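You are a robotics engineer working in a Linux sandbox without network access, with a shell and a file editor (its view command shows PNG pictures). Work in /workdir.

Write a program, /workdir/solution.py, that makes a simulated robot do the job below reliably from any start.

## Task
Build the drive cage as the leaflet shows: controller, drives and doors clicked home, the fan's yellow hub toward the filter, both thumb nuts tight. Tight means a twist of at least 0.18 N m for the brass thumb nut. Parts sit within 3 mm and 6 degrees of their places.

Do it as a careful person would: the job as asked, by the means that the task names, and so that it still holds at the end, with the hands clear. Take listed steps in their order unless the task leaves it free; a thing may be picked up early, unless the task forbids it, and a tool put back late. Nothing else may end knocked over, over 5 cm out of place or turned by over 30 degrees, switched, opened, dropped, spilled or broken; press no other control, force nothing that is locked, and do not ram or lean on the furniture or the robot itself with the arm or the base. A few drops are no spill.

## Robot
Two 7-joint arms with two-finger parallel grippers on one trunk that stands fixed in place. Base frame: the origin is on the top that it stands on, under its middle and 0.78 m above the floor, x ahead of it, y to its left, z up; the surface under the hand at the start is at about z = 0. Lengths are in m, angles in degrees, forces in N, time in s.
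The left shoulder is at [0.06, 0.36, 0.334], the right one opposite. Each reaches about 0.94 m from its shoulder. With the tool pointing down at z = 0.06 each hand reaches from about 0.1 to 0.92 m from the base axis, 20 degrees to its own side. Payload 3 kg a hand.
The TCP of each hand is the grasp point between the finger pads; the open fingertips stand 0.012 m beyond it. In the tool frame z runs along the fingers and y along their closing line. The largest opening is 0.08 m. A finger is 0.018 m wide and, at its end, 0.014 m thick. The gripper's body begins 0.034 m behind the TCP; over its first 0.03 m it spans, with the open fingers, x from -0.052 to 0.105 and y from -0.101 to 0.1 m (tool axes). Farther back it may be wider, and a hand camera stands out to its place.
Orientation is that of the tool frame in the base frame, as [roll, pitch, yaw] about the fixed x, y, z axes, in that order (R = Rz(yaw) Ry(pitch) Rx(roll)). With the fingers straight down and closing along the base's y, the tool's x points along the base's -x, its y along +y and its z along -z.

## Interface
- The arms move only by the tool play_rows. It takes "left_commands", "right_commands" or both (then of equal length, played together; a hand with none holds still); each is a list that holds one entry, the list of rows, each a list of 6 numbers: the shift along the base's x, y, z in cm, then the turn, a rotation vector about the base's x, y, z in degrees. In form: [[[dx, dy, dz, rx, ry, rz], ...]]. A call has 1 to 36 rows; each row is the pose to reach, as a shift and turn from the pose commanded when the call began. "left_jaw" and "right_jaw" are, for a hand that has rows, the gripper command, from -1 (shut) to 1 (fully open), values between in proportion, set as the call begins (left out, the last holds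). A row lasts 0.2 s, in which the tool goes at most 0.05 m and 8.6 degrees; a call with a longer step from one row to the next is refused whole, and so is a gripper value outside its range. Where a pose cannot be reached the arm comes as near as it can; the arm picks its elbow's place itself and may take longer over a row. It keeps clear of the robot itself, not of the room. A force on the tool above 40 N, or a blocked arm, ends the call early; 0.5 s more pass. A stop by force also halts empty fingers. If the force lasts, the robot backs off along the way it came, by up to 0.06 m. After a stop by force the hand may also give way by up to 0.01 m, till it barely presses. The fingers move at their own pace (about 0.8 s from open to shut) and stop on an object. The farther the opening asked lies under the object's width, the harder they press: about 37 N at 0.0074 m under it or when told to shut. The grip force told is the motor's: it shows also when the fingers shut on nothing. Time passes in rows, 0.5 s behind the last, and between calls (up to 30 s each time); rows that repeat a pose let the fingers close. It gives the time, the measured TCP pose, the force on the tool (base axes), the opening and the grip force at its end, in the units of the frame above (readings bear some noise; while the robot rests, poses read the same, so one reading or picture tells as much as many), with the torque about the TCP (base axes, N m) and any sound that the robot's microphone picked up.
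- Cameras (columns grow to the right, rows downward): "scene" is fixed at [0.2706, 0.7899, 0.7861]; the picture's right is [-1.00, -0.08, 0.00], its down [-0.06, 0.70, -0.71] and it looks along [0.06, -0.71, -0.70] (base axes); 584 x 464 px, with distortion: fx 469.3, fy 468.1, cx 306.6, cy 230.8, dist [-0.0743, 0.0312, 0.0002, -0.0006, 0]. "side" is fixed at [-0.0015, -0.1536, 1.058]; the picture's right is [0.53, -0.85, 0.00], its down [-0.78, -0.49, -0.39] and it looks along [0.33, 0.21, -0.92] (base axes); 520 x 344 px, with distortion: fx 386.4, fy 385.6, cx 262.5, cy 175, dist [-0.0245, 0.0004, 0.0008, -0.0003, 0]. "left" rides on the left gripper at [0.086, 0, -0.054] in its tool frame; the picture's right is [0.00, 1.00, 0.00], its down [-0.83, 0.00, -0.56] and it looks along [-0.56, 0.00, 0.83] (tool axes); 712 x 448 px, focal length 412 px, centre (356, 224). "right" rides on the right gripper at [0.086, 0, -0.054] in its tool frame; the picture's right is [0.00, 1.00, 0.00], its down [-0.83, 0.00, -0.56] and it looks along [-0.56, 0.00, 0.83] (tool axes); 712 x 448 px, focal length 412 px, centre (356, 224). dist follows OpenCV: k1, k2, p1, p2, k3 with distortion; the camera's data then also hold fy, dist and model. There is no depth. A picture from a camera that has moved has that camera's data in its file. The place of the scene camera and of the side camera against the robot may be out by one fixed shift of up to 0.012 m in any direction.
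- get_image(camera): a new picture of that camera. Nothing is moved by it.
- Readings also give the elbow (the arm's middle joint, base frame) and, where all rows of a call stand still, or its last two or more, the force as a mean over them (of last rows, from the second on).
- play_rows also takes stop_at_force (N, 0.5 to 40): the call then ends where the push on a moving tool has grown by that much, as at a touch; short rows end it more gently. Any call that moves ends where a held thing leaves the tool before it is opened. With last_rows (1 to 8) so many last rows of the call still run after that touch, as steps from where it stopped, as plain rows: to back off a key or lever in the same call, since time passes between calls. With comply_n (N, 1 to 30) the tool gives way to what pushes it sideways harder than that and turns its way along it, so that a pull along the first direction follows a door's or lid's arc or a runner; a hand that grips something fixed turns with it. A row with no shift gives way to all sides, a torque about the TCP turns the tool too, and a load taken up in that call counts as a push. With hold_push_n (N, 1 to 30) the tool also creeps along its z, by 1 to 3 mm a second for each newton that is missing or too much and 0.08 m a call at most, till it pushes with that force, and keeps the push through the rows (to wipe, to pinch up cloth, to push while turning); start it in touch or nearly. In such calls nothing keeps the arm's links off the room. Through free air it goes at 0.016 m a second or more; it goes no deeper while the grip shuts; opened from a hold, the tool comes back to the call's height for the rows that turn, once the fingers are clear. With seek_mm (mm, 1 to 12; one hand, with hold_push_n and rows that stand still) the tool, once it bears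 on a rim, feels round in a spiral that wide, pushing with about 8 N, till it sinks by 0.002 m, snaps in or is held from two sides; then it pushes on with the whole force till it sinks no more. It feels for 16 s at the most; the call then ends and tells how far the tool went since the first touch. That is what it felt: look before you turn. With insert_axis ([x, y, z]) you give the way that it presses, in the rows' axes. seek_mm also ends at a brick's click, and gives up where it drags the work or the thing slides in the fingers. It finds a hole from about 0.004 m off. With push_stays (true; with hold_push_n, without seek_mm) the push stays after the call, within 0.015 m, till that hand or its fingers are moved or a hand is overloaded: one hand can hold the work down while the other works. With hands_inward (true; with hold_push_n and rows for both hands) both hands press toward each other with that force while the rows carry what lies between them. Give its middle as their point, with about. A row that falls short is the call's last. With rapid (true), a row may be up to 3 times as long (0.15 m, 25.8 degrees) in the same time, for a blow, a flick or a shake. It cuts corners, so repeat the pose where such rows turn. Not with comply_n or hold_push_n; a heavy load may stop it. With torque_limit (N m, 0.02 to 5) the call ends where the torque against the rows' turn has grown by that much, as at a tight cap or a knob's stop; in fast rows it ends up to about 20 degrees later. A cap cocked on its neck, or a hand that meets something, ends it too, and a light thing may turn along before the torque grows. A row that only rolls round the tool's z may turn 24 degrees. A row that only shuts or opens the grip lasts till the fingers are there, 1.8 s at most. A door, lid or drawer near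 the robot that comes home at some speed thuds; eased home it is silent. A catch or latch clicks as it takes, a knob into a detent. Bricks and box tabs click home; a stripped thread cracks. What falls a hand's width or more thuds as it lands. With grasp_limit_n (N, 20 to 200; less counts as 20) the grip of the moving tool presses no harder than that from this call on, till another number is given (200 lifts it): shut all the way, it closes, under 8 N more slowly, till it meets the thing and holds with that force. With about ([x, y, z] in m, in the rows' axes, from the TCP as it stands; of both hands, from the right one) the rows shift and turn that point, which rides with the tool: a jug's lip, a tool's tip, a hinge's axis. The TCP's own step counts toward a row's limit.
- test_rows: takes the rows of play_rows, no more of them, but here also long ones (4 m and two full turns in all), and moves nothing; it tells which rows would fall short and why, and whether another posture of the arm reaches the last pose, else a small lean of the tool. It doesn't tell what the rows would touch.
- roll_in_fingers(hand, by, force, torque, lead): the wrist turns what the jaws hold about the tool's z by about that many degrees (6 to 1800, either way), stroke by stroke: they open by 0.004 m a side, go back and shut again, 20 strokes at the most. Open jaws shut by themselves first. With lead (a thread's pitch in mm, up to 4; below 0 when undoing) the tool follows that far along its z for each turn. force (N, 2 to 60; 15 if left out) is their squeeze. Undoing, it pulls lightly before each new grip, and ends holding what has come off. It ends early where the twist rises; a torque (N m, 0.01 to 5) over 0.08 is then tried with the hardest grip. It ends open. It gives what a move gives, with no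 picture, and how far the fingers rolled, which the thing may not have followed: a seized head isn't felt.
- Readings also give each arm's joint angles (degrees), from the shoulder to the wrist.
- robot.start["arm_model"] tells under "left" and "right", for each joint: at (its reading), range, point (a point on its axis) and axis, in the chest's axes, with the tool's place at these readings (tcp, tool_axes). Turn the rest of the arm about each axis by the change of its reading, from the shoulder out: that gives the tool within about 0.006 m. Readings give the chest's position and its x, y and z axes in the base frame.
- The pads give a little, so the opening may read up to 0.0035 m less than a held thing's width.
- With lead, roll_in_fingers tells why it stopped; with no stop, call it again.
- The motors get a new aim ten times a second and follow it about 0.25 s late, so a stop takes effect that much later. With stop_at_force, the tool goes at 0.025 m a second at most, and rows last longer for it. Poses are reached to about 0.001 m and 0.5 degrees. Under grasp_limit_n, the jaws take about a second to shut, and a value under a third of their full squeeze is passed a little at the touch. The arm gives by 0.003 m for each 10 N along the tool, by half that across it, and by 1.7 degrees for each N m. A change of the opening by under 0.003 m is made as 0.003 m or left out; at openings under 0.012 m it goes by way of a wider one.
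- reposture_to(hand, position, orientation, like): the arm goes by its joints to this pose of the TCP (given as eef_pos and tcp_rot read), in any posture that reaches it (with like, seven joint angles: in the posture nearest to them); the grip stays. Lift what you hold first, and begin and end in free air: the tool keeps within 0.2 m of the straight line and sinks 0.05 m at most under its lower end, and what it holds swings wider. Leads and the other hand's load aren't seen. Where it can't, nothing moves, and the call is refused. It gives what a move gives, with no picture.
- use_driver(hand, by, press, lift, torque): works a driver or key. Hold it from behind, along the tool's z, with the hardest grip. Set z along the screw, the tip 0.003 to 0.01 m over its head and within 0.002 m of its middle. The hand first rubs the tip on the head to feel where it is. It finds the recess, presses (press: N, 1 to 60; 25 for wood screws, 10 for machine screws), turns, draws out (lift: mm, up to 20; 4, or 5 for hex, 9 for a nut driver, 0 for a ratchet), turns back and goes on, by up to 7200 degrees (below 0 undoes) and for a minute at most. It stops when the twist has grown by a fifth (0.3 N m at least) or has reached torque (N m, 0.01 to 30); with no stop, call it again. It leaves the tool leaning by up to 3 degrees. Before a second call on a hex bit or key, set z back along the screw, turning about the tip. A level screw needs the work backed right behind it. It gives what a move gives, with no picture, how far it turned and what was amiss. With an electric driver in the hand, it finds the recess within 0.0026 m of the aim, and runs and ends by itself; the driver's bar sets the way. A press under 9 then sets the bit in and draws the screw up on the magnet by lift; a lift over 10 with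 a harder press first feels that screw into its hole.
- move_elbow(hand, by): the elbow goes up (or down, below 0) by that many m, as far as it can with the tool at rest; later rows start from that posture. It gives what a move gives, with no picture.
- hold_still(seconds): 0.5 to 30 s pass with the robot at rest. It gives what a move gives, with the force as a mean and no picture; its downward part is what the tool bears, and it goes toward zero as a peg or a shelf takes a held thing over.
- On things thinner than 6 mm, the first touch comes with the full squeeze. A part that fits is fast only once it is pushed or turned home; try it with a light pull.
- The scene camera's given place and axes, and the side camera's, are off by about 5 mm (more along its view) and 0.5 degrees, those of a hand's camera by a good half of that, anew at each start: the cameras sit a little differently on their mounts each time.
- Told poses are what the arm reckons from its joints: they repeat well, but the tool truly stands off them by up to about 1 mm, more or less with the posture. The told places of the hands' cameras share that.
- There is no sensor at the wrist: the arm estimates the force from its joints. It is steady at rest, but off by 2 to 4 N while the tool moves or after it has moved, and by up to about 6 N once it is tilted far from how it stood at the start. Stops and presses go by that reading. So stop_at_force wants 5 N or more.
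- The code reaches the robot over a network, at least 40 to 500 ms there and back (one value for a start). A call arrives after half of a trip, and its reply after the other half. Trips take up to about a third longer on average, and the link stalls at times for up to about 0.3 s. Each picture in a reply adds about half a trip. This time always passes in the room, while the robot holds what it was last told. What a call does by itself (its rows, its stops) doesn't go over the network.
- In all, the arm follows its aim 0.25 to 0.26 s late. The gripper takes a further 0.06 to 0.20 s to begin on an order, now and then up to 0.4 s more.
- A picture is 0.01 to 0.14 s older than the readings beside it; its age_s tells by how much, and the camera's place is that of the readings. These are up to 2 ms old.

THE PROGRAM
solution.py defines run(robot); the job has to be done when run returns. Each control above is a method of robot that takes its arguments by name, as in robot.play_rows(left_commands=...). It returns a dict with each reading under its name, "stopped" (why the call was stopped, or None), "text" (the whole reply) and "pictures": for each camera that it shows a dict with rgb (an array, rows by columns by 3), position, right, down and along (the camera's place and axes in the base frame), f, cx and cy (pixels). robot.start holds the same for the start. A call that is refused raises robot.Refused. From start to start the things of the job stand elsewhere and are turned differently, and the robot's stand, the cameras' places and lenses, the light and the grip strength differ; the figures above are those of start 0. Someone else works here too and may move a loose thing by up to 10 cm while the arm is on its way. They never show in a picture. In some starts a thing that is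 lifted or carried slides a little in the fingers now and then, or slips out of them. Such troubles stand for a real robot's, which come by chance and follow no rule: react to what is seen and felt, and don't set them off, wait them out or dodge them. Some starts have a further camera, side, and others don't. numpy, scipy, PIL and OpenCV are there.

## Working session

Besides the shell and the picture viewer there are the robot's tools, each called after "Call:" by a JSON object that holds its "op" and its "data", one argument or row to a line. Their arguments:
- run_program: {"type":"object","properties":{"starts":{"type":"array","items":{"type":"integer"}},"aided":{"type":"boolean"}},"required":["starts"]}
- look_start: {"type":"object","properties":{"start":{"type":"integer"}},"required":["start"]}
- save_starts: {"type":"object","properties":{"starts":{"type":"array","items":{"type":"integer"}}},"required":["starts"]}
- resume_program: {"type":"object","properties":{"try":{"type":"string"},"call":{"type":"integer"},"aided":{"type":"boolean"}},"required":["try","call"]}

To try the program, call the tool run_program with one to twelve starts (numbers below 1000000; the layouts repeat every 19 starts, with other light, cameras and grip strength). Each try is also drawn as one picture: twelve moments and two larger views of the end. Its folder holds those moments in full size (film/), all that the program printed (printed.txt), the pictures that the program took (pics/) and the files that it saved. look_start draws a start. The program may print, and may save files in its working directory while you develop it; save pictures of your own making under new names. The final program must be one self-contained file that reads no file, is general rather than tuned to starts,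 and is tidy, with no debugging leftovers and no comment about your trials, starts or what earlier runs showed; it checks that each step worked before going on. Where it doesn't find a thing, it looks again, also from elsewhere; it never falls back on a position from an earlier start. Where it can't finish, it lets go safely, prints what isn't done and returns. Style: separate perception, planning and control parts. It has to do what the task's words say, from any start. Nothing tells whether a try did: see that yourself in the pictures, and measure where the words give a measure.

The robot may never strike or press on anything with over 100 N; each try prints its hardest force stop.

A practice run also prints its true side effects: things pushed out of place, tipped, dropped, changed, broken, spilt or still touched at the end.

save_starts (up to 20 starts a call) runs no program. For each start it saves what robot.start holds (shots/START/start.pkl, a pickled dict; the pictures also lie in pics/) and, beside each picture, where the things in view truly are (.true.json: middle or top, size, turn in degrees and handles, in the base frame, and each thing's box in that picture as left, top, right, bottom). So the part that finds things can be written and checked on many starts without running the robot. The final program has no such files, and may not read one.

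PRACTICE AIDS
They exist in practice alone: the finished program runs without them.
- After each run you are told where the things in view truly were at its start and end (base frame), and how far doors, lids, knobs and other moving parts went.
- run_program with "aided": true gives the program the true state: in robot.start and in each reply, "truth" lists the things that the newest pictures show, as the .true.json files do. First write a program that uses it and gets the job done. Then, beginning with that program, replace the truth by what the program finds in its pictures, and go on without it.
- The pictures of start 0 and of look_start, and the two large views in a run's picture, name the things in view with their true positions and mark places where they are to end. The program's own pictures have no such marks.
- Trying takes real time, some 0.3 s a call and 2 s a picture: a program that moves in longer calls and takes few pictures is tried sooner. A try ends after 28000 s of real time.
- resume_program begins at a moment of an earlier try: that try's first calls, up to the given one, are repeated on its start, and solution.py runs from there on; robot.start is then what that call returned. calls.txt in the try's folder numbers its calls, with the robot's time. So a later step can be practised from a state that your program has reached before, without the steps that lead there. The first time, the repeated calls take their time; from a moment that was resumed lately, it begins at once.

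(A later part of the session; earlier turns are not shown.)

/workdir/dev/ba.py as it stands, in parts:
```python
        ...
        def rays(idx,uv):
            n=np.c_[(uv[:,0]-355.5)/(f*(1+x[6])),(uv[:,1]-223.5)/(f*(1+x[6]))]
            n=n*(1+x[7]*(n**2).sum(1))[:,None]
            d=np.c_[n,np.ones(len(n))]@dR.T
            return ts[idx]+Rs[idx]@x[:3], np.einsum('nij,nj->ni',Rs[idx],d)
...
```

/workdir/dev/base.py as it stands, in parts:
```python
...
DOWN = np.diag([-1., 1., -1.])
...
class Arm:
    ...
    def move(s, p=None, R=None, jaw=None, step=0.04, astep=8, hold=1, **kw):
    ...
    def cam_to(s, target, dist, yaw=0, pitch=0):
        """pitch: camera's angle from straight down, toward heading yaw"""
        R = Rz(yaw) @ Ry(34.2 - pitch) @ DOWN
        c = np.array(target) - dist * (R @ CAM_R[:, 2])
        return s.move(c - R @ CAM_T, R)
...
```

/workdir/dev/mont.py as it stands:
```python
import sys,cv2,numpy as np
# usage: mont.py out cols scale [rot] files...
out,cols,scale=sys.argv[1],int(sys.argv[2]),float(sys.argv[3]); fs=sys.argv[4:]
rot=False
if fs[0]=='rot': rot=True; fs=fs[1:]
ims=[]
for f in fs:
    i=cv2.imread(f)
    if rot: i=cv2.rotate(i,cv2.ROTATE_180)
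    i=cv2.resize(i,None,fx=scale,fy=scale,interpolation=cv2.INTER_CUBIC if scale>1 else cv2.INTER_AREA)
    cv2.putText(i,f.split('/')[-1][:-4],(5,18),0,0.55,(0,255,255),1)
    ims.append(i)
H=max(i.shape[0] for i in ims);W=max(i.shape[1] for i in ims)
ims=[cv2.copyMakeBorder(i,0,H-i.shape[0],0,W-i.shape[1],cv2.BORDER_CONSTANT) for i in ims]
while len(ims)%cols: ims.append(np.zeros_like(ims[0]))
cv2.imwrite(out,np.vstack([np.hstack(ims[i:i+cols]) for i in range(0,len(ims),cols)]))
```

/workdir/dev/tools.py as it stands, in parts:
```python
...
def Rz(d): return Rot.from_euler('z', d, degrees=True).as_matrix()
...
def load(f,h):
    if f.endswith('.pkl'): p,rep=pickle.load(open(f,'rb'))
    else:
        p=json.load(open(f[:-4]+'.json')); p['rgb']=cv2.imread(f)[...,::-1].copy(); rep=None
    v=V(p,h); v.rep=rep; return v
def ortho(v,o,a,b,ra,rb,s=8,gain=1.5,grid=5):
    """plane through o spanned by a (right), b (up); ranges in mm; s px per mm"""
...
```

View /workdir/v/a.png

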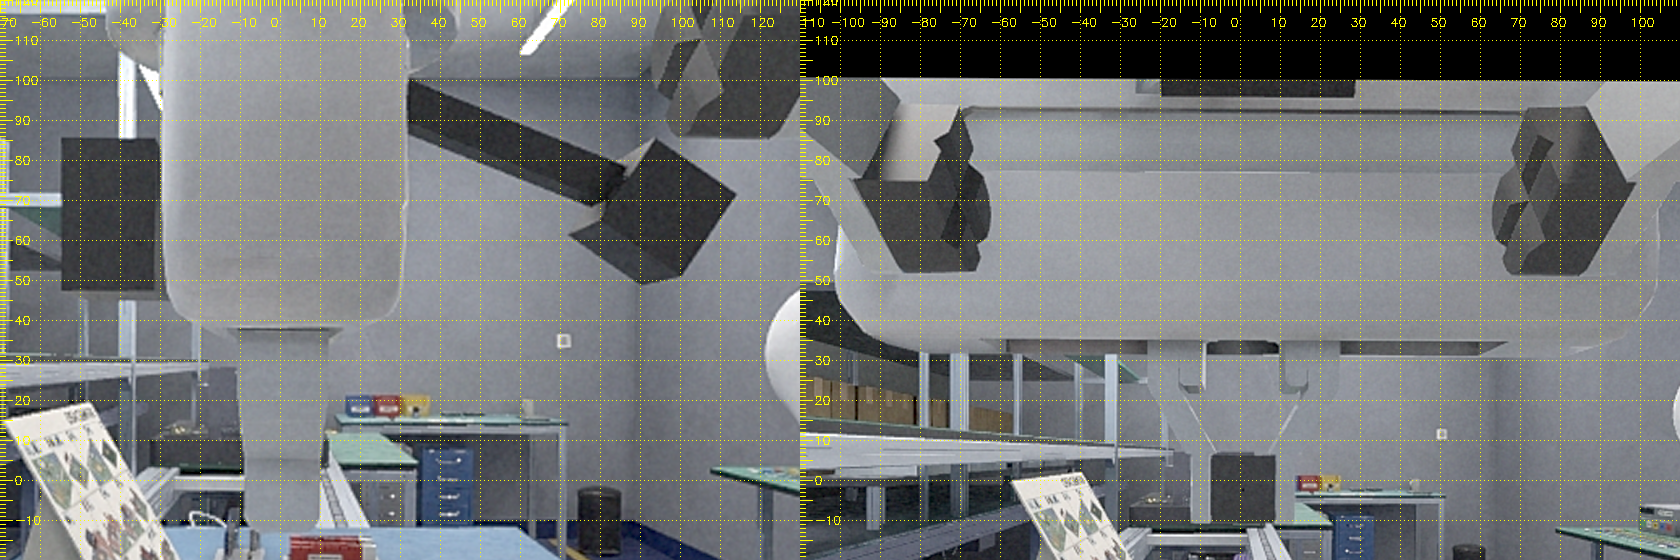

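View /workdir/v/b.png

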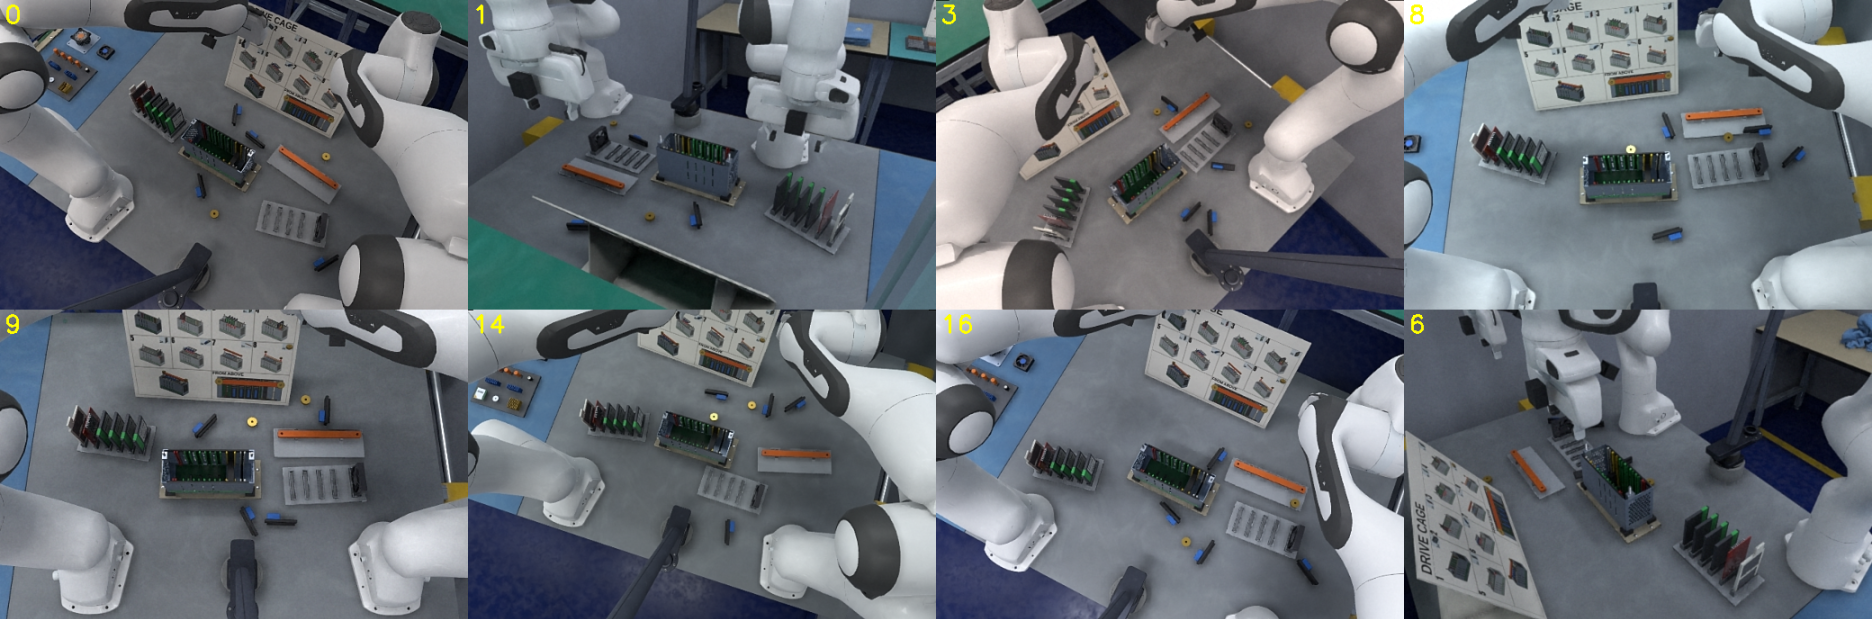

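```bash
cd /workdir; python3 - <<'E'
import sys; sys.path.insert(0,'/workdir/dev')
from tools import *
for h,H in (('r','right'),('l','left')):
  for n in [f'cage{k}' for k in range(15)]+[f'leaf{k}' for k in range(15,19)]+['jaw19']:
    v=load(f'runs/004_start0/{h}{n}.pkl',h); r=v.rep; print(h,n,r[H+'_elbow'],r[H+'_joint angles'],np.round(r[H+'_eef_pos'],2),np.round(r[H+'_tcp_rot']))
E
cat dev/base.py > solution.py; cat >> solution.py <<'E'

def run(robot):
    L, R = Arm(robot, 'left'), Arm(robot, 'right')
    def pic(A,name):
        p=A.pic(); pickle.dump((p,A.rep),open(name+'.pkl','wb')); cv2.imwrite(name+'.png',p['rgb'][...,::-1])
    def shot(A,name,*a):
        A.cam_to(*a); pic(A,name)
    r=robot.test_rows(right_commands=[[[-10,10,0,0,0,0],[-20,20,-10,0,0,90]]]); print(r)
    r=robot.test_rows(right_commands=[[[-10,10,0,0,0,0],[-10,40,0,0,0,0],[-50,20,-20,0,0,0],[60,0,0,0,0,0]]]); print(r)
    R.move([0.4,-0.1,0.3],Rz(-90)@DOWN,jaw=-0.5)
    shot(L,'h0',(0.4,-0.1,0.36),0.3,-90,80)
    shot(L,'h1',(0.4,-0.1,0.33),0.2,-90,85)
    R.move([0.4,-0.1,0.3],Rz(0)@DOWN)
    shot(L,'h2',(0.4,-0.1,0.40),0.4,-90,85)
    R.move([0.4,-0.1,0.3],Rz(90)@DOWN)
    shot(L,'h3',(0.4,-0.1,0.36),0.3,-90,85)
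    R.move([0.4,-0.3,0.3],DOWN)
    shot(L,'m0',(0.0,0.0,0.15),0.45,-150,60)
    L.move([0.4,0.3,0.35],Rz(-90)@DOWN)
    shot(L,'w0',(0.3,-0.5,0.0),0.7,-90,60)
    print(L.rep['text'])
    t=robot.move_elbow(hand='left',by=0.3); print(t['text'])
    t=robot.reposture_to(hand='right',position=[0.35,-0.1,0.3],orientation=[180,0,180],like=[30,-10,10,140,0,50,30]); print(t['text'])
E
```

```text
r cage0 [0.2451, -0.2472, 0.5781] [18.7, 28.9, 35.6, 97.8, 10.9, 79.4, 49.5] [0.38 0.13 0.25] [ 180.  -34. -180.]
r cage1 [0.1648, -0.2591, 0.6261] [24.7, 13.3, 35.5, 118.8, 0.6, 54.8, 59.2] [0.33 0.13 0.23] [ 180.   -9. -180.]
r cage2 [0.1239, -0.264, 0.6401] [32.7, 6.8, 34.0, 129.6, -20.6, 42.0, 81.5] [0.29 0.13 0.22] [180.  11. 180.]
r cage3 [0.1439, -0.2698, 0.6359] [26.2, 8.4, 32.1, 123.0, 12.6, 47.6, 94.5] [0.34 0.13 0.25] [-180.  -14.  135.]
r cage4 [0.059, -0.2769, 0.6499] [-15.9, -8.4, 74.0, 134.8, 40.3, 32.4, 117.5] [0.34 0.12 0.28] [-180.  -24.   90.]
r cage5 [-0.042, -0.1029, 0.508] [-51.1, -55.5, 94.3, 105.3, 56.4, 78.4, 118.8] [0.34 0.18 0.26] [180.   1.  90.]
r cage6 [-0.0571, -0.1351, 0.5402] [-43.7, -47.3, 98.2, 113.1, 45.3, 68.0, 81.0] [0.3  0.17 0.24] [-180.    6.  135.]
r cage7 [0.0432, -0.1589, 0.5911] [-63.3, -29.9, 114.4, 107.9, 29.4, 76.6, -5.5] [0.34 0.13 0.25] [ 180.  -14. -135.]
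r cage8 [0.0499, -0.1401, 0.5752] [-69.0, -33.0, 122.6, 95.5, 13.3, 86.2, -39.7] [0.34 0.14 0.28] [-180.  -24.  -90.]
r cage9 [0.107, -0.293, 0.65] [-49.3, 0.6, 106.7, 129.7, -0.2, 49.7, -32.4] [0.34 0.08 0.26] [180.   1. -90.]
r cage10 [0.1099, -0.299, 0.6511] [-48.3, 3.0, 110.4, 135.5, -7.3, 40.2, 22.5] [0.3  0.09 0.24] [-180.    6. -135.]
r cage11 [0.0941, -0.1349, 0.568] [-81.4, -34.1, 126.0, 104.9, 45.1, 79.2, 26.4] [0.37 0.13 0.2 ] [ 180.  -24. -180.]
r cage12 [0.068, -0.1841, 0.609] [-67.8, -23.7, 115.9, 125.8, 37.3, 60.0, 24.3] [0.36 0.05 0.18] [-180.  -14. -180.]
r cage13 [0.0699, -0.139, 0.5741] [-74.8, -32.9, 124.4, 111.6, 42.2, 65.8, 28.5] [0.36 0.13 0.18] [-180.  -14.  180.]
r cage14 [0.0809, -0.1, 0.53] [-80.4, -42.8, 129.1, 94.8, 46.2, 72.4, 33.6] [0.36 0.21 0.18] [-180.  -14.  180.]
r leaf15 [0.0958, -0.1488, 0.581] [-79.2, -33.0, 114.3, 107.4, 28.8, 52.4, 24.4] [0.54 0.07 0.27] [-180.   11. -180.]
r leaf16 [0.116, -0.0992, 0.522] [-85.8, -47.4, 115.0, 87.9, 34.7, 67.2, 56.5] [0.56 0.13 0.28] [180.  11. 150.]
r leaf17 [0.1191, -0.2019, 0.6142] [-84.7, -21.6, 117.7, 115.7, 25.6, 45.5, -10.2] [0.56 0.01 0.28] [ 180.   11. -150.]
r leaf18 [0.209, -0.1389, 0.5232] [-109.6, -45.1, 126.4, 71.4, 38.4, 88.6, 19.3] [0.61 0.07 0.3 ] [ 180.   -9. -180.]
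r jaw19 [0.064, -0.2011, 0.619] [-62.6, -20.7, 111.0, 107.3, 21.1, 66.6, 40.7] [0.4  0.13 0.33] [-180.   -0. -180.]
l cage0 [0.1251, 0.324, 0.6519] [19.0, -1.5, 9.1, 132.1, 15.8, 80.9, 20.9] [0.38 0.13 0.25] [-180.  -34.  180.]
l cage1 [0.009, 0.3569, 0.657] [22.8, -22.2, 15.5, 155.3, 13.8, 54.3, 27.9] [0.33 0.13 0.23] [180.  -9. 180.]
l cage2 [-0.0729, 0.385, 0.631] [26.4, -36.9, 26.2, 170.9, 12.2, 36.3, 39.6] [0.29 0.13 0.22] [-180.   11. -180.]
l cage3 [0.0289, 0.3591, 0.6589] [28.8, -19.1, 11.0, 148.8, 2.2, 64.4, -7.6] [0.34 0.13 0.25] [-180.  -14.  135.]
l cage4 [0.036, 0.3529, 0.6599] [34.1, -17.0, 13.8, 142.8, -12.9, 72.2, -37.3] [0.34 0.12 0.28] [180. -24.  90.]
l cage5 [-0.0308, 0.425, 0.6408] [34.2, -34.6, -2.0, 162.5, -0.6, 51.5, -57.1] [0.34 0.18 0.26] [180.   1.  90.]
l cage6 [-0.0728, 0.4178, 0.6269] [29.5, -40.7, 10.6, 170.7, 11.0, 44.3, -14.5] [0.3  0.17 0.24] [-180.    6.  135.]
l cage7 [-0.0188, 0.3469, 0.6511] [13.4, -26.7, 21.6, 155.9, 28.8, 55.9, 59.8] [0.34 0.13 0.25] [-180.  -14. -135.]
l cage8 [-0.085, 0.3571, 0.627] [10.5, -39.6, 20.9, 163.8, 46.3, 51.3, 88.9] [0.34 0.14 0.28] [-180.  -24.  -90.]
l cage9 [-0.0421, 0.301, 0.6391] [-0.2, -29.0, 45.4, 150.3, 24.5, 53.9, 116.1] [0.34 0.08 0.26] [-180.    1.  -90.]
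l cage10 [-0.0619, 0.332, 0.636] [12.1, -32.0, 39.7, 158.3, 18.6, 49.1, 79.6] [0.3  0.09 0.24] [-180.    6. -135.]
l cage11 [0.1021, 0.3228, 0.6559] [11.5, -5.2, 20.0, 143.1, 15.9, 63.8, 21.1] [0.37 0.13 0.2 ] [-180.  -24.  180.]
l cage12 [0.1211, 0.304, 0.65] [16.6, 0.1, 26.0, 141.6, 12.8, 49.8, 33.4] [0.36 0.05 0.18] [ 180.  -14. -180.]
l cage13 [0.0841, 0.3231, 0.6581] [13.1, -8.1, 21.5, 150.4, 14.6, 50.0, 23.6] [0.36 0.13 0.18] [-180.  -14. -180.]
l cage14 [0.0551, 0.3381, 0.66] [8.9, -14.4, 15.7, 156.9, 12.6, 50.9, 14.7] [0.36 0.21 0.18] [-180.  -14. -180.]
l leaf15 [0.145, 0.314, 0.646] [6.6, 2.8, 25.9, 126.8, -10.4, 42.0, 39.8] [0.54 0.07 0.28] [-180.   11. -180.]
l leaf16 [0.133, 0.325, 0.6509] [2.3, -0.4, 22.7, 131.0, 2.0, 38.7, -6.5] [0.56 0.13 0.28] [-180.   11.  150.]
l leaf17 [0.191, 0.29, 0.6251] [15.2, 13.0, 23.5, 112.5, -18.9, 53.1, 79.0] [0.56 0.01 0.28] [ 180.   11. -150.]
l leaf18 [0.238, 0.31, 0.6031] [4.5, 20.8, 25.8, 95.4, -4.5, 73.7, 30.9] [0.61 0.07 0.31] [-180.   -9.  180.]
l jaw19 [-0.021, 0.3271, 0.649] [3.9, -27.0, 28.0, 143.3, 14.1, 61.6, 22.4] [0.4  0.13 0.33] [-180.    0. -180.]
```

Call:
{"op": "run_program", "data": {
  "starts": [0],
  "aided": true
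}}

```text
start 0: the program crashed; ended at 30 s after 21 calls; force stops 1, the hardest at 49 N; side effects: none; picture: runs/006_start0/film.png
truly, at the start (base frame, m): cage fan middle [0.305, -0.248, 0.043], turned -73.0 degrees; dust filter middle [0.377, 0.466, 0.072], turned -97.0 degrees; lock bar middle [0.463, -0.129, 0.019], turned -96.0 degrees; slim drive middle [0.358, 0.312, 0.058], turned -97.0 degrees; slim drive middle [0.362, 0.341, 0.058], turned -97.0 degrees; slim drive middle [0.365, 0.371, 0.058], turned -97.0 degrees; slim drive middle [0.369, 0.401, 0.058], turned -97.0 degrees; bay door middle [0.512, 0.17, 0.011], turned -63.0 degrees; bay door middle [0.229, 0.133, 0.011], turned 138.0 degrees; bay door middle [0.232, -0.307, 0.011], turned 63.0 degrees; bay door middle [0.466, 0.066, 0.011], turned -8.0 degrees; brass thumb nut middle [0.179, 0.045, 0.007], turned -82.0 degrees; brass thumb nut middle [0.532, -0.161, 0.007], turned -49.0 degrees; controller board middle [0.373, 0.43, 0.063], turned -97.0 degrees; drive cage leaflet middle [0.695, 0.067, 0.133], turned -89.0 degrees; lock bar rest middle [0.443, -0.127, 0.008], turned -96.0 degrees
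truly, at the end (base frame, m): cage fan middle [0.305, -0.248, 0.043], turned -73.0 degrees; dust filter middle [0.377, 0.466, 0.072], turned -97.0 degrees; lock bar middle [0.463, -0.129, 0.019], turned -96.0 degrees; slim drive middle [0.358, 0.312, 0.058], turned -97.0 degrees; slim drive middle [0.362, 0.341, 0.058], turned -97.0 degrees; slim drive middle [0.365, 0.371, 0.058], turned -97.0 degrees; slim drive middle [0.369, 0.401, 0.058], turned -97.0 degrees; bay door middle [0.512, 0.17, 0.011], turned -63.0 degrees; bay door middle [0.229, 0.133, 0.011], turned 138.0 degrees; bay door middle [0.232, -0.307, 0.011], turned 63.0 degrees; bay door middle [0.466, 0.066, 0.011], turned -8.0 degrees; brass thumb nut middle [0.179, 0.045, 0.007], turned -82.0 degrees; brass thumb nut middle [0.532, -0.161, 0.007], turned -49.0 degrees; controller board middle [0.373, 0.43, 0.063], turned -97.0 degrees; drive cage frame middle [0.34, 0.13, 0.083], turned -90.0 degrees; bay door rest middle [0.282, -0.174, 0.01], turned -73.0 degrees
': -96.0, 'tilt': 0, 'foot_top_z': [0.0, 0.015]}], 'pictures': {}}
STOPPED stopped in row 6 (left hand): the force on the tool passed its limit at 49 N (the readings are from after the stop) (hand on the other arm); the commanded pose is now the measured one
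t: 29.1
left_eef_pos: [0.2856, -0.0043, 0.3384]
left_tcp_rot: [-178.8, 25.8, 90.2]
left_force: [1.4, 1.3, 0.2]
left_torque: [-0.12, 0.37, -0.15]
left_finger_gap: 0.08
left_grasp_force: 0.1
left_joint angles: [48.9, -30.4, 5.9, 153.8, 30.1, 39.3, -56.2]
left_elbow: [-0.0051, 0.421, 0.6481]
right_eef_pos: [0.398, -0.2998, 0.3004]
right_tcp_rot: [177.2, 0.4, -176.5]
right_force: [-0.1, 1.4, 1.9]
right_torque: [-0.06, 0.05, -0.08]
right_finger_gap: 0.0195
right_grasp_force: 0.0
right_joint angles: [6.5, -35.6, 2.4, 157.4, 4.9, 57.7, 2.3]
right_elbow: [-0.0571, -0.3699, 0.639]
left joints allow a turn about the tool's z of: [220.0, -190.0]
chest position: [0.0001, 0.0001, 0.3341]
chest axes: [[1.0, -0.0001, 0.0], [0.0001, 1.0, 0.0], [0.0, 0.0, 1.0]]
stops so far: 1, the hardest at 49 N
t: 30.1
left_eef_pos: [0.2857, -0.0042, 0.3385]
left_tcp_rot: [-178.8, 25.9, 90.2]
left_force: [1.4, 1.2, 0.2]
left_torque: [-0.12, 0.36, -0.15]
left_finger_gap: 0.08
left_grasp_force: 0.1
left_joint angles: [48.9, -30.4, 5.8, 153.8, 30.2, 39.3, -56.3]
left_elbow: [-0.0052, 0.422, 0.6478]
left hand out of reach, approached as far as the arm can: row 1
right_eef_pos: [0.398, -0.2998, 0.3004]
right_tcp_rot: [177.2, 0.4, -176.5]
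right_force: [-0.2, 1.3, 1.8]
right_torque: [-0.06, 0.03, -0.08]
right_finger_gap: 0.0195
right_grasp_force: 0.0
right_joint angles: [6.5, -35.6, 2.4, 157.4, 4.9, 57.7, 2.3]
right_elbow: [-0.0571, -0.3699, 0.639]
chest position: [0.0001, 0.0001, 0.3341]
chest axes: [[1.0, 0.0, 0.0], [0.0, 1.0, 0.0], [0.0, 0.0, 1.0]]
stops so far: 1, the hardest at 49 N
Traceback (most recent call last):
  File "solution.py", line 66, in run
    t=robot.reposture_to(hand='right',position=[0.35,-0.1,0.3],orientation=[180,0,180],like=[30,-10,10,140,0,50,30]); print(t['text'])
Refused: it found no way there; nothing moved
```

```bash
cd /workdir; P=runs/006_start0; python3 - <<'E'
import re
t=open('/workdir/runs/006_start0/printed.txt').read().split('\n')
for l in t[:3]: print(l[:l.find("'truth'")][:1500]); print()
E
python3 dev/mont.py v/a.png 3 0.85 rot $P/{h0,h1,h2,h3,m0,w0}.png
```

```text
{'stopped': None, 'text': 'every row is in reach', 'every row is in reach': '', 

{'stopped': None, 'text': 'right hand would fall short: row 2, 3, 4 (row 2: the arm would meet the other arm; short by 0.153 m and 0.0 degrees; no clear posture reaches the last pose from here)', 'right hand would fall short': 'row 2, 3, 4 (row 2: the arm would meet the other arm; short by 0.153 m and 0.0 degrees; no clear posture reaches the last pose from here)', 

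STOPPED stopped in row 6 (left hand): the force on the tool passed its limit at 49 N (the readings are from after the stop) (hand on the other arm); the commanded pose is now the measured on
```

View /workdir/v/a.png

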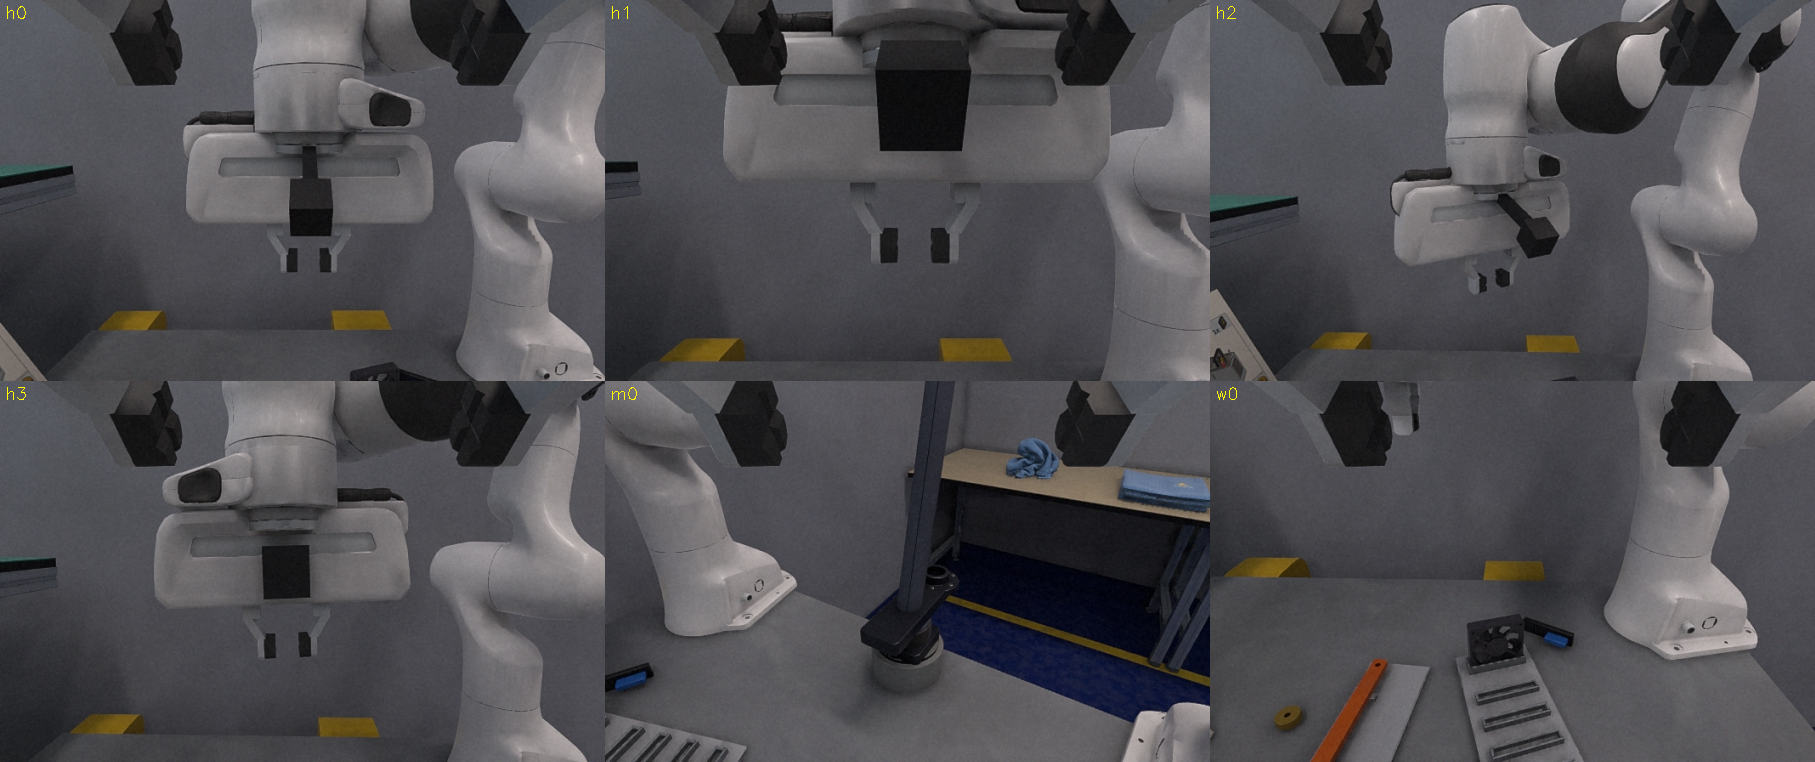

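```bash
cd /workdir
mkdir -p src; cat > src/a_geometry.py <<'E'
"""Builds the drive cage: controller, drives, fan, filter, doors, lock bar and thumb nuts.

The file has four parts: geometry and the shapes of the parts, perception (the hand cameras and
model fitting), planning (kinematics, clearance, grasps) and control (motions and the job itself).
Lengths are in metres and angles in degrees, except that shapes are written in millimetres.
"""
import itertools

import cv2
import numpy as np
from scipy.spatial import ConvexHull
from scipy.spatial.transform import Rotation

MM = 1e-3
HANDS = ("left", "right")


# ======================================================================================
# Geometry
# ======================================================================================

def unit(v):
    v = np.asarray(v, float)
    return v / np.maximum(np.linalg.norm(v, axis=-1, keepdims=True), 1e-12)


def shift(x=0.0, y=0.0, z=0.0):
    T = np.eye(4)
    T[:3, 3] = x, y, z
    return T


def turn(axis, degrees):
    """The pose that turns about "x", "y" or "z"."""
    i, j = {"x": (1, 2), "y": (2, 0), "z": (0, 1)}[axis]
    c, s = np.cos(np.radians(degrees)), np.sin(np.radians(degrees))
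    T = np.eye(4)
    T[i, i], T[i, j], T[j, i], T[j, j] = c, -s, s, c
    return T


def frame(position, rotation):
    T = np.eye(4)
    T[:3, :3], T[:3, 3] = rotation, position
    return T


def inverse(T):
    return frame(-T[:3, :3].T @ T[:3, 3], T[:3, :3].T)


def carry(T, points):
    return np.asarray(points) @ T[:3, :3].T + T[:3, 3]


def twist(step):
    """The pose for a shift and a rotation vector (radians)."""
    return frame(step[:3], cv2.Rodrigues(np.array(step[3:6], float))[0])


def rotation_vector(R):
    return Rotation.from_matrix(R).as_rotvec()


def gap_between(A, B):
    """How far two poses are apart: metres and degrees."""
    cosine = (np.trace(A[:3, :3].T @ B[:3, :3]) - 1) / 2
    return np.linalg.norm(A[:3, 3] - B[:3, 3]), np.degrees(np.arccos(np.clip(cosine, -1, 1)))


def blend(A, B, shares):
    """Poses on the straight way from A to B."""
    spin = rotation_vector(B[:3, :3] @ A[:3, :3].T)
    return [frame(A[:3, 3] + s * (B[:3, 3] - A[:3, 3]), cv2.Rodrigues(s * spin)[0] @ A[:3, :3])
            for s in shares]


def heading(T):
    return np.degrees(np.arctan2(T[1, 0], T[0, 0]))


class Solid:
    """A convex body of one colour. `bevel` is the radius of its edges; `plain` edges are not fitted."""

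    def __init__(self, corners_mm, colour, bevel=0.0, plain=False):
        self.corners = np.array(corners_mm, float) * MM
        self.colour, self.bevel, self.plain = colour, bevel * MM, plain
        hull = ConvexHull(self.corners)
        planes = np.unique(np.round(hull.equations, 7) + 0.0, axis=0)
        self.normals, self.offsets = planes[:, :3], -planes[:, 3]
        self.centre = (self.corners.min(0) + self.corners.max(0)) / 2
        self.radius = np.linalg.norm(self.corners - self.centre, axis=1).max()
        on = np.abs(self.corners @ self.normals.T - self.offsets) < 1e-6
        self.edges = []
        for a, b in itertools.combinations(range(len(planes)), 2):
            ends = self.corners[on[:, a] & on[:, b]]
            if len(ends) == 2:
                self.edges.append((ends[0], ends[1], a, b))


def box(xs, ys, zs, colour, **more):
    return Solid(list(itertools.product(xs, ys, zs)), colour, **more)


def prism(outline, axis, span, colour, **more):
    """An outline in the two other axes, drawn out along axis 0, 1 or 2."""
    return Solid([np.insert(np.array(p, float), axis, w) for p in outline for w in span], colour, **more)


def disc(centre, radius, axis, span, colour, sides=16, **more):
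    angles = np.arange(sides) * 2 * np.pi / sides
    reach = radius * 2 / (1 + np.cos(np.pi / sides))
    return prism(np.array(centre) + reach * np.c_[np.cos(angles), np.sin(angles)], axis, span, colour, **more)


def pm(half):
    return -half, half


class Shape:
    """A rigid thing made of solids, with points along its edges for fitting it to pictures."""

    def __init__(self, solids, spacing=1.5):
        self.solids = solids
        self.corners = np.vstack([s.corners for s in solids])
        self.centre = (self.corners.min(0) + self.corners.max(0)) / 2
        self.radius = np.linalg.norm(self.corners - self.centre, axis=1).max()
        rows = []
        for index, solid in enumerate(solids):
            for start, end, a, b in ([] if solid.plain else solid.edges):
                length = np.linalg.norm(end - start)
                usable = length - 2 * solid.bevel
                if usable < 0.6 * MM:
                    continue
                count = max(1, int(usable / (spacing * MM)))
                for share in (solid.bevel + usable * (np.arange(count) + 0.5) / count) / length:
                    rows.append(np.r_[start + share * (end - start), (end - start) / length,
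                                      solid.normals[a], solid.normals[b], solid.bevel, index, a, b])
        rows = np.array(rows).reshape(-1, 16)
        self.points, self.tangents = rows[:, 0:3], rows[:, 3:6]
        self.side_a, self.side_b = rows[:, 6:9], rows[:, 9:12]
        self.bevels, self.owners, self.faces = rows[:, 12], rows[:, 13].astype(int), rows[:, 14:].astype(int)

    def cast(self, origin, rays):
        """For unit rays from one point: distance, solid (-1 for none) and normal of the first hit."""
        depth, which, normal = np.full(len(rays), np.inf), np.full(len(rays), -1), np.zeros((len(rays), 3))
        for index, solid in enumerate(self.solids):
            to_centre = solid.centre - origin
            near = np.flatnonzero(to_centre @ to_centre - (rays @ to_centre) ** 2 <= solid.radius ** 2)
            if not len(near):
                continue
            slope = rays[near] @ solid.normals.T
            slope[slope == 0] = 1e-12
            reach = (solid.offsets - solid.normals @ origin) / slope
            entries = np.where(slope < 0, reach, -np.inf)
            face, entry = entries.argmax(1), entries.max(1)
            hit = (entry < np.where(slope > 0, reach, np.inf).min(1)) & (entry > 0) & (entry < depth[near])
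            depth[near[hit]], which[near[hit]], normal[near[hit]] = entry[hit], index, solid.normals[face[hit]]
        return depth, which, normal
E
cat > /tmp/a.py <<'E'
import sys; sys.path.insert(0,'/workdir/dev')
from tools import *
rows=[]
ims=[]
for h,H in (('l','left'),('r','right')):
  for n in ('jaw22','jaw20'):
    v=load(f'runs/004_start0/{h}{n}.pkl',h); r=v.rep
    R=Rot.from_euler('xyz',r[H+'_tcp_rot'],degrees=True).as_matrix(); print(r[H+'_finger_gap'])
    ims.append(ortho(v,np.array(r[H+'_eef_pos'])+R@[0.009,0,0],R[:,1],R[:,2],(-4,40),(-14,16),s=10,grid=0,gain=1.8))
rows.append(np.hstack(ims))
# door lying on its side, seen from above
v=load('runs/003_start0/door0.pkl','l'); v2=load('runs/003_start0/door1.pkl','l'); Rd=Rz(-63)
a=[ortho(w,(0.512,0.17,z),Rd[:,1],-Rd[:,0],(-44,44),(-18,18),s=10,grid=0,gain=2.2) for w,z in ((v,0.022),(v,0.0147))]
rows.append(np.hstack(a))
v=load('runs/005_start0/rack8.pkl','l'); Rd=Rz(-97)
a=[ortho(v,np.array((0.373,0.43,0.063))+Rd[:,0]*x,-Rd[:,1],(0,0,1),(-44,44),(-20,60),s=5,grid=0,gain=2) for x in (-0.0024,0.004)]
v=load('runs/003_start0/rack5.pkl','l')
a.append(ortho(v,np.array((0.377,0.466,0.072))-Rd[:,0]*0.0025,-Rd[:,1],(0,0,1),(-44,44),(-10,70),s=5,grid=0,gain=1.5))
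v=load('runs/005_start0/rack8.pkl','l')
a.append(ortho(v,np.array((0.369,0.401,0.058))+Rd[:,0]*0.0035,-Rd[:,1],(0,0,1),(-44,44),(-20,60),s=5,grid=0,gain=2))
rows.append(np.hstack(a))
cv2.imwrite('v/a.png',np.vstack(rows))
E
python3 /tmp/a.py
```

```text
0.0
0.0402
0.0
0.0402
```

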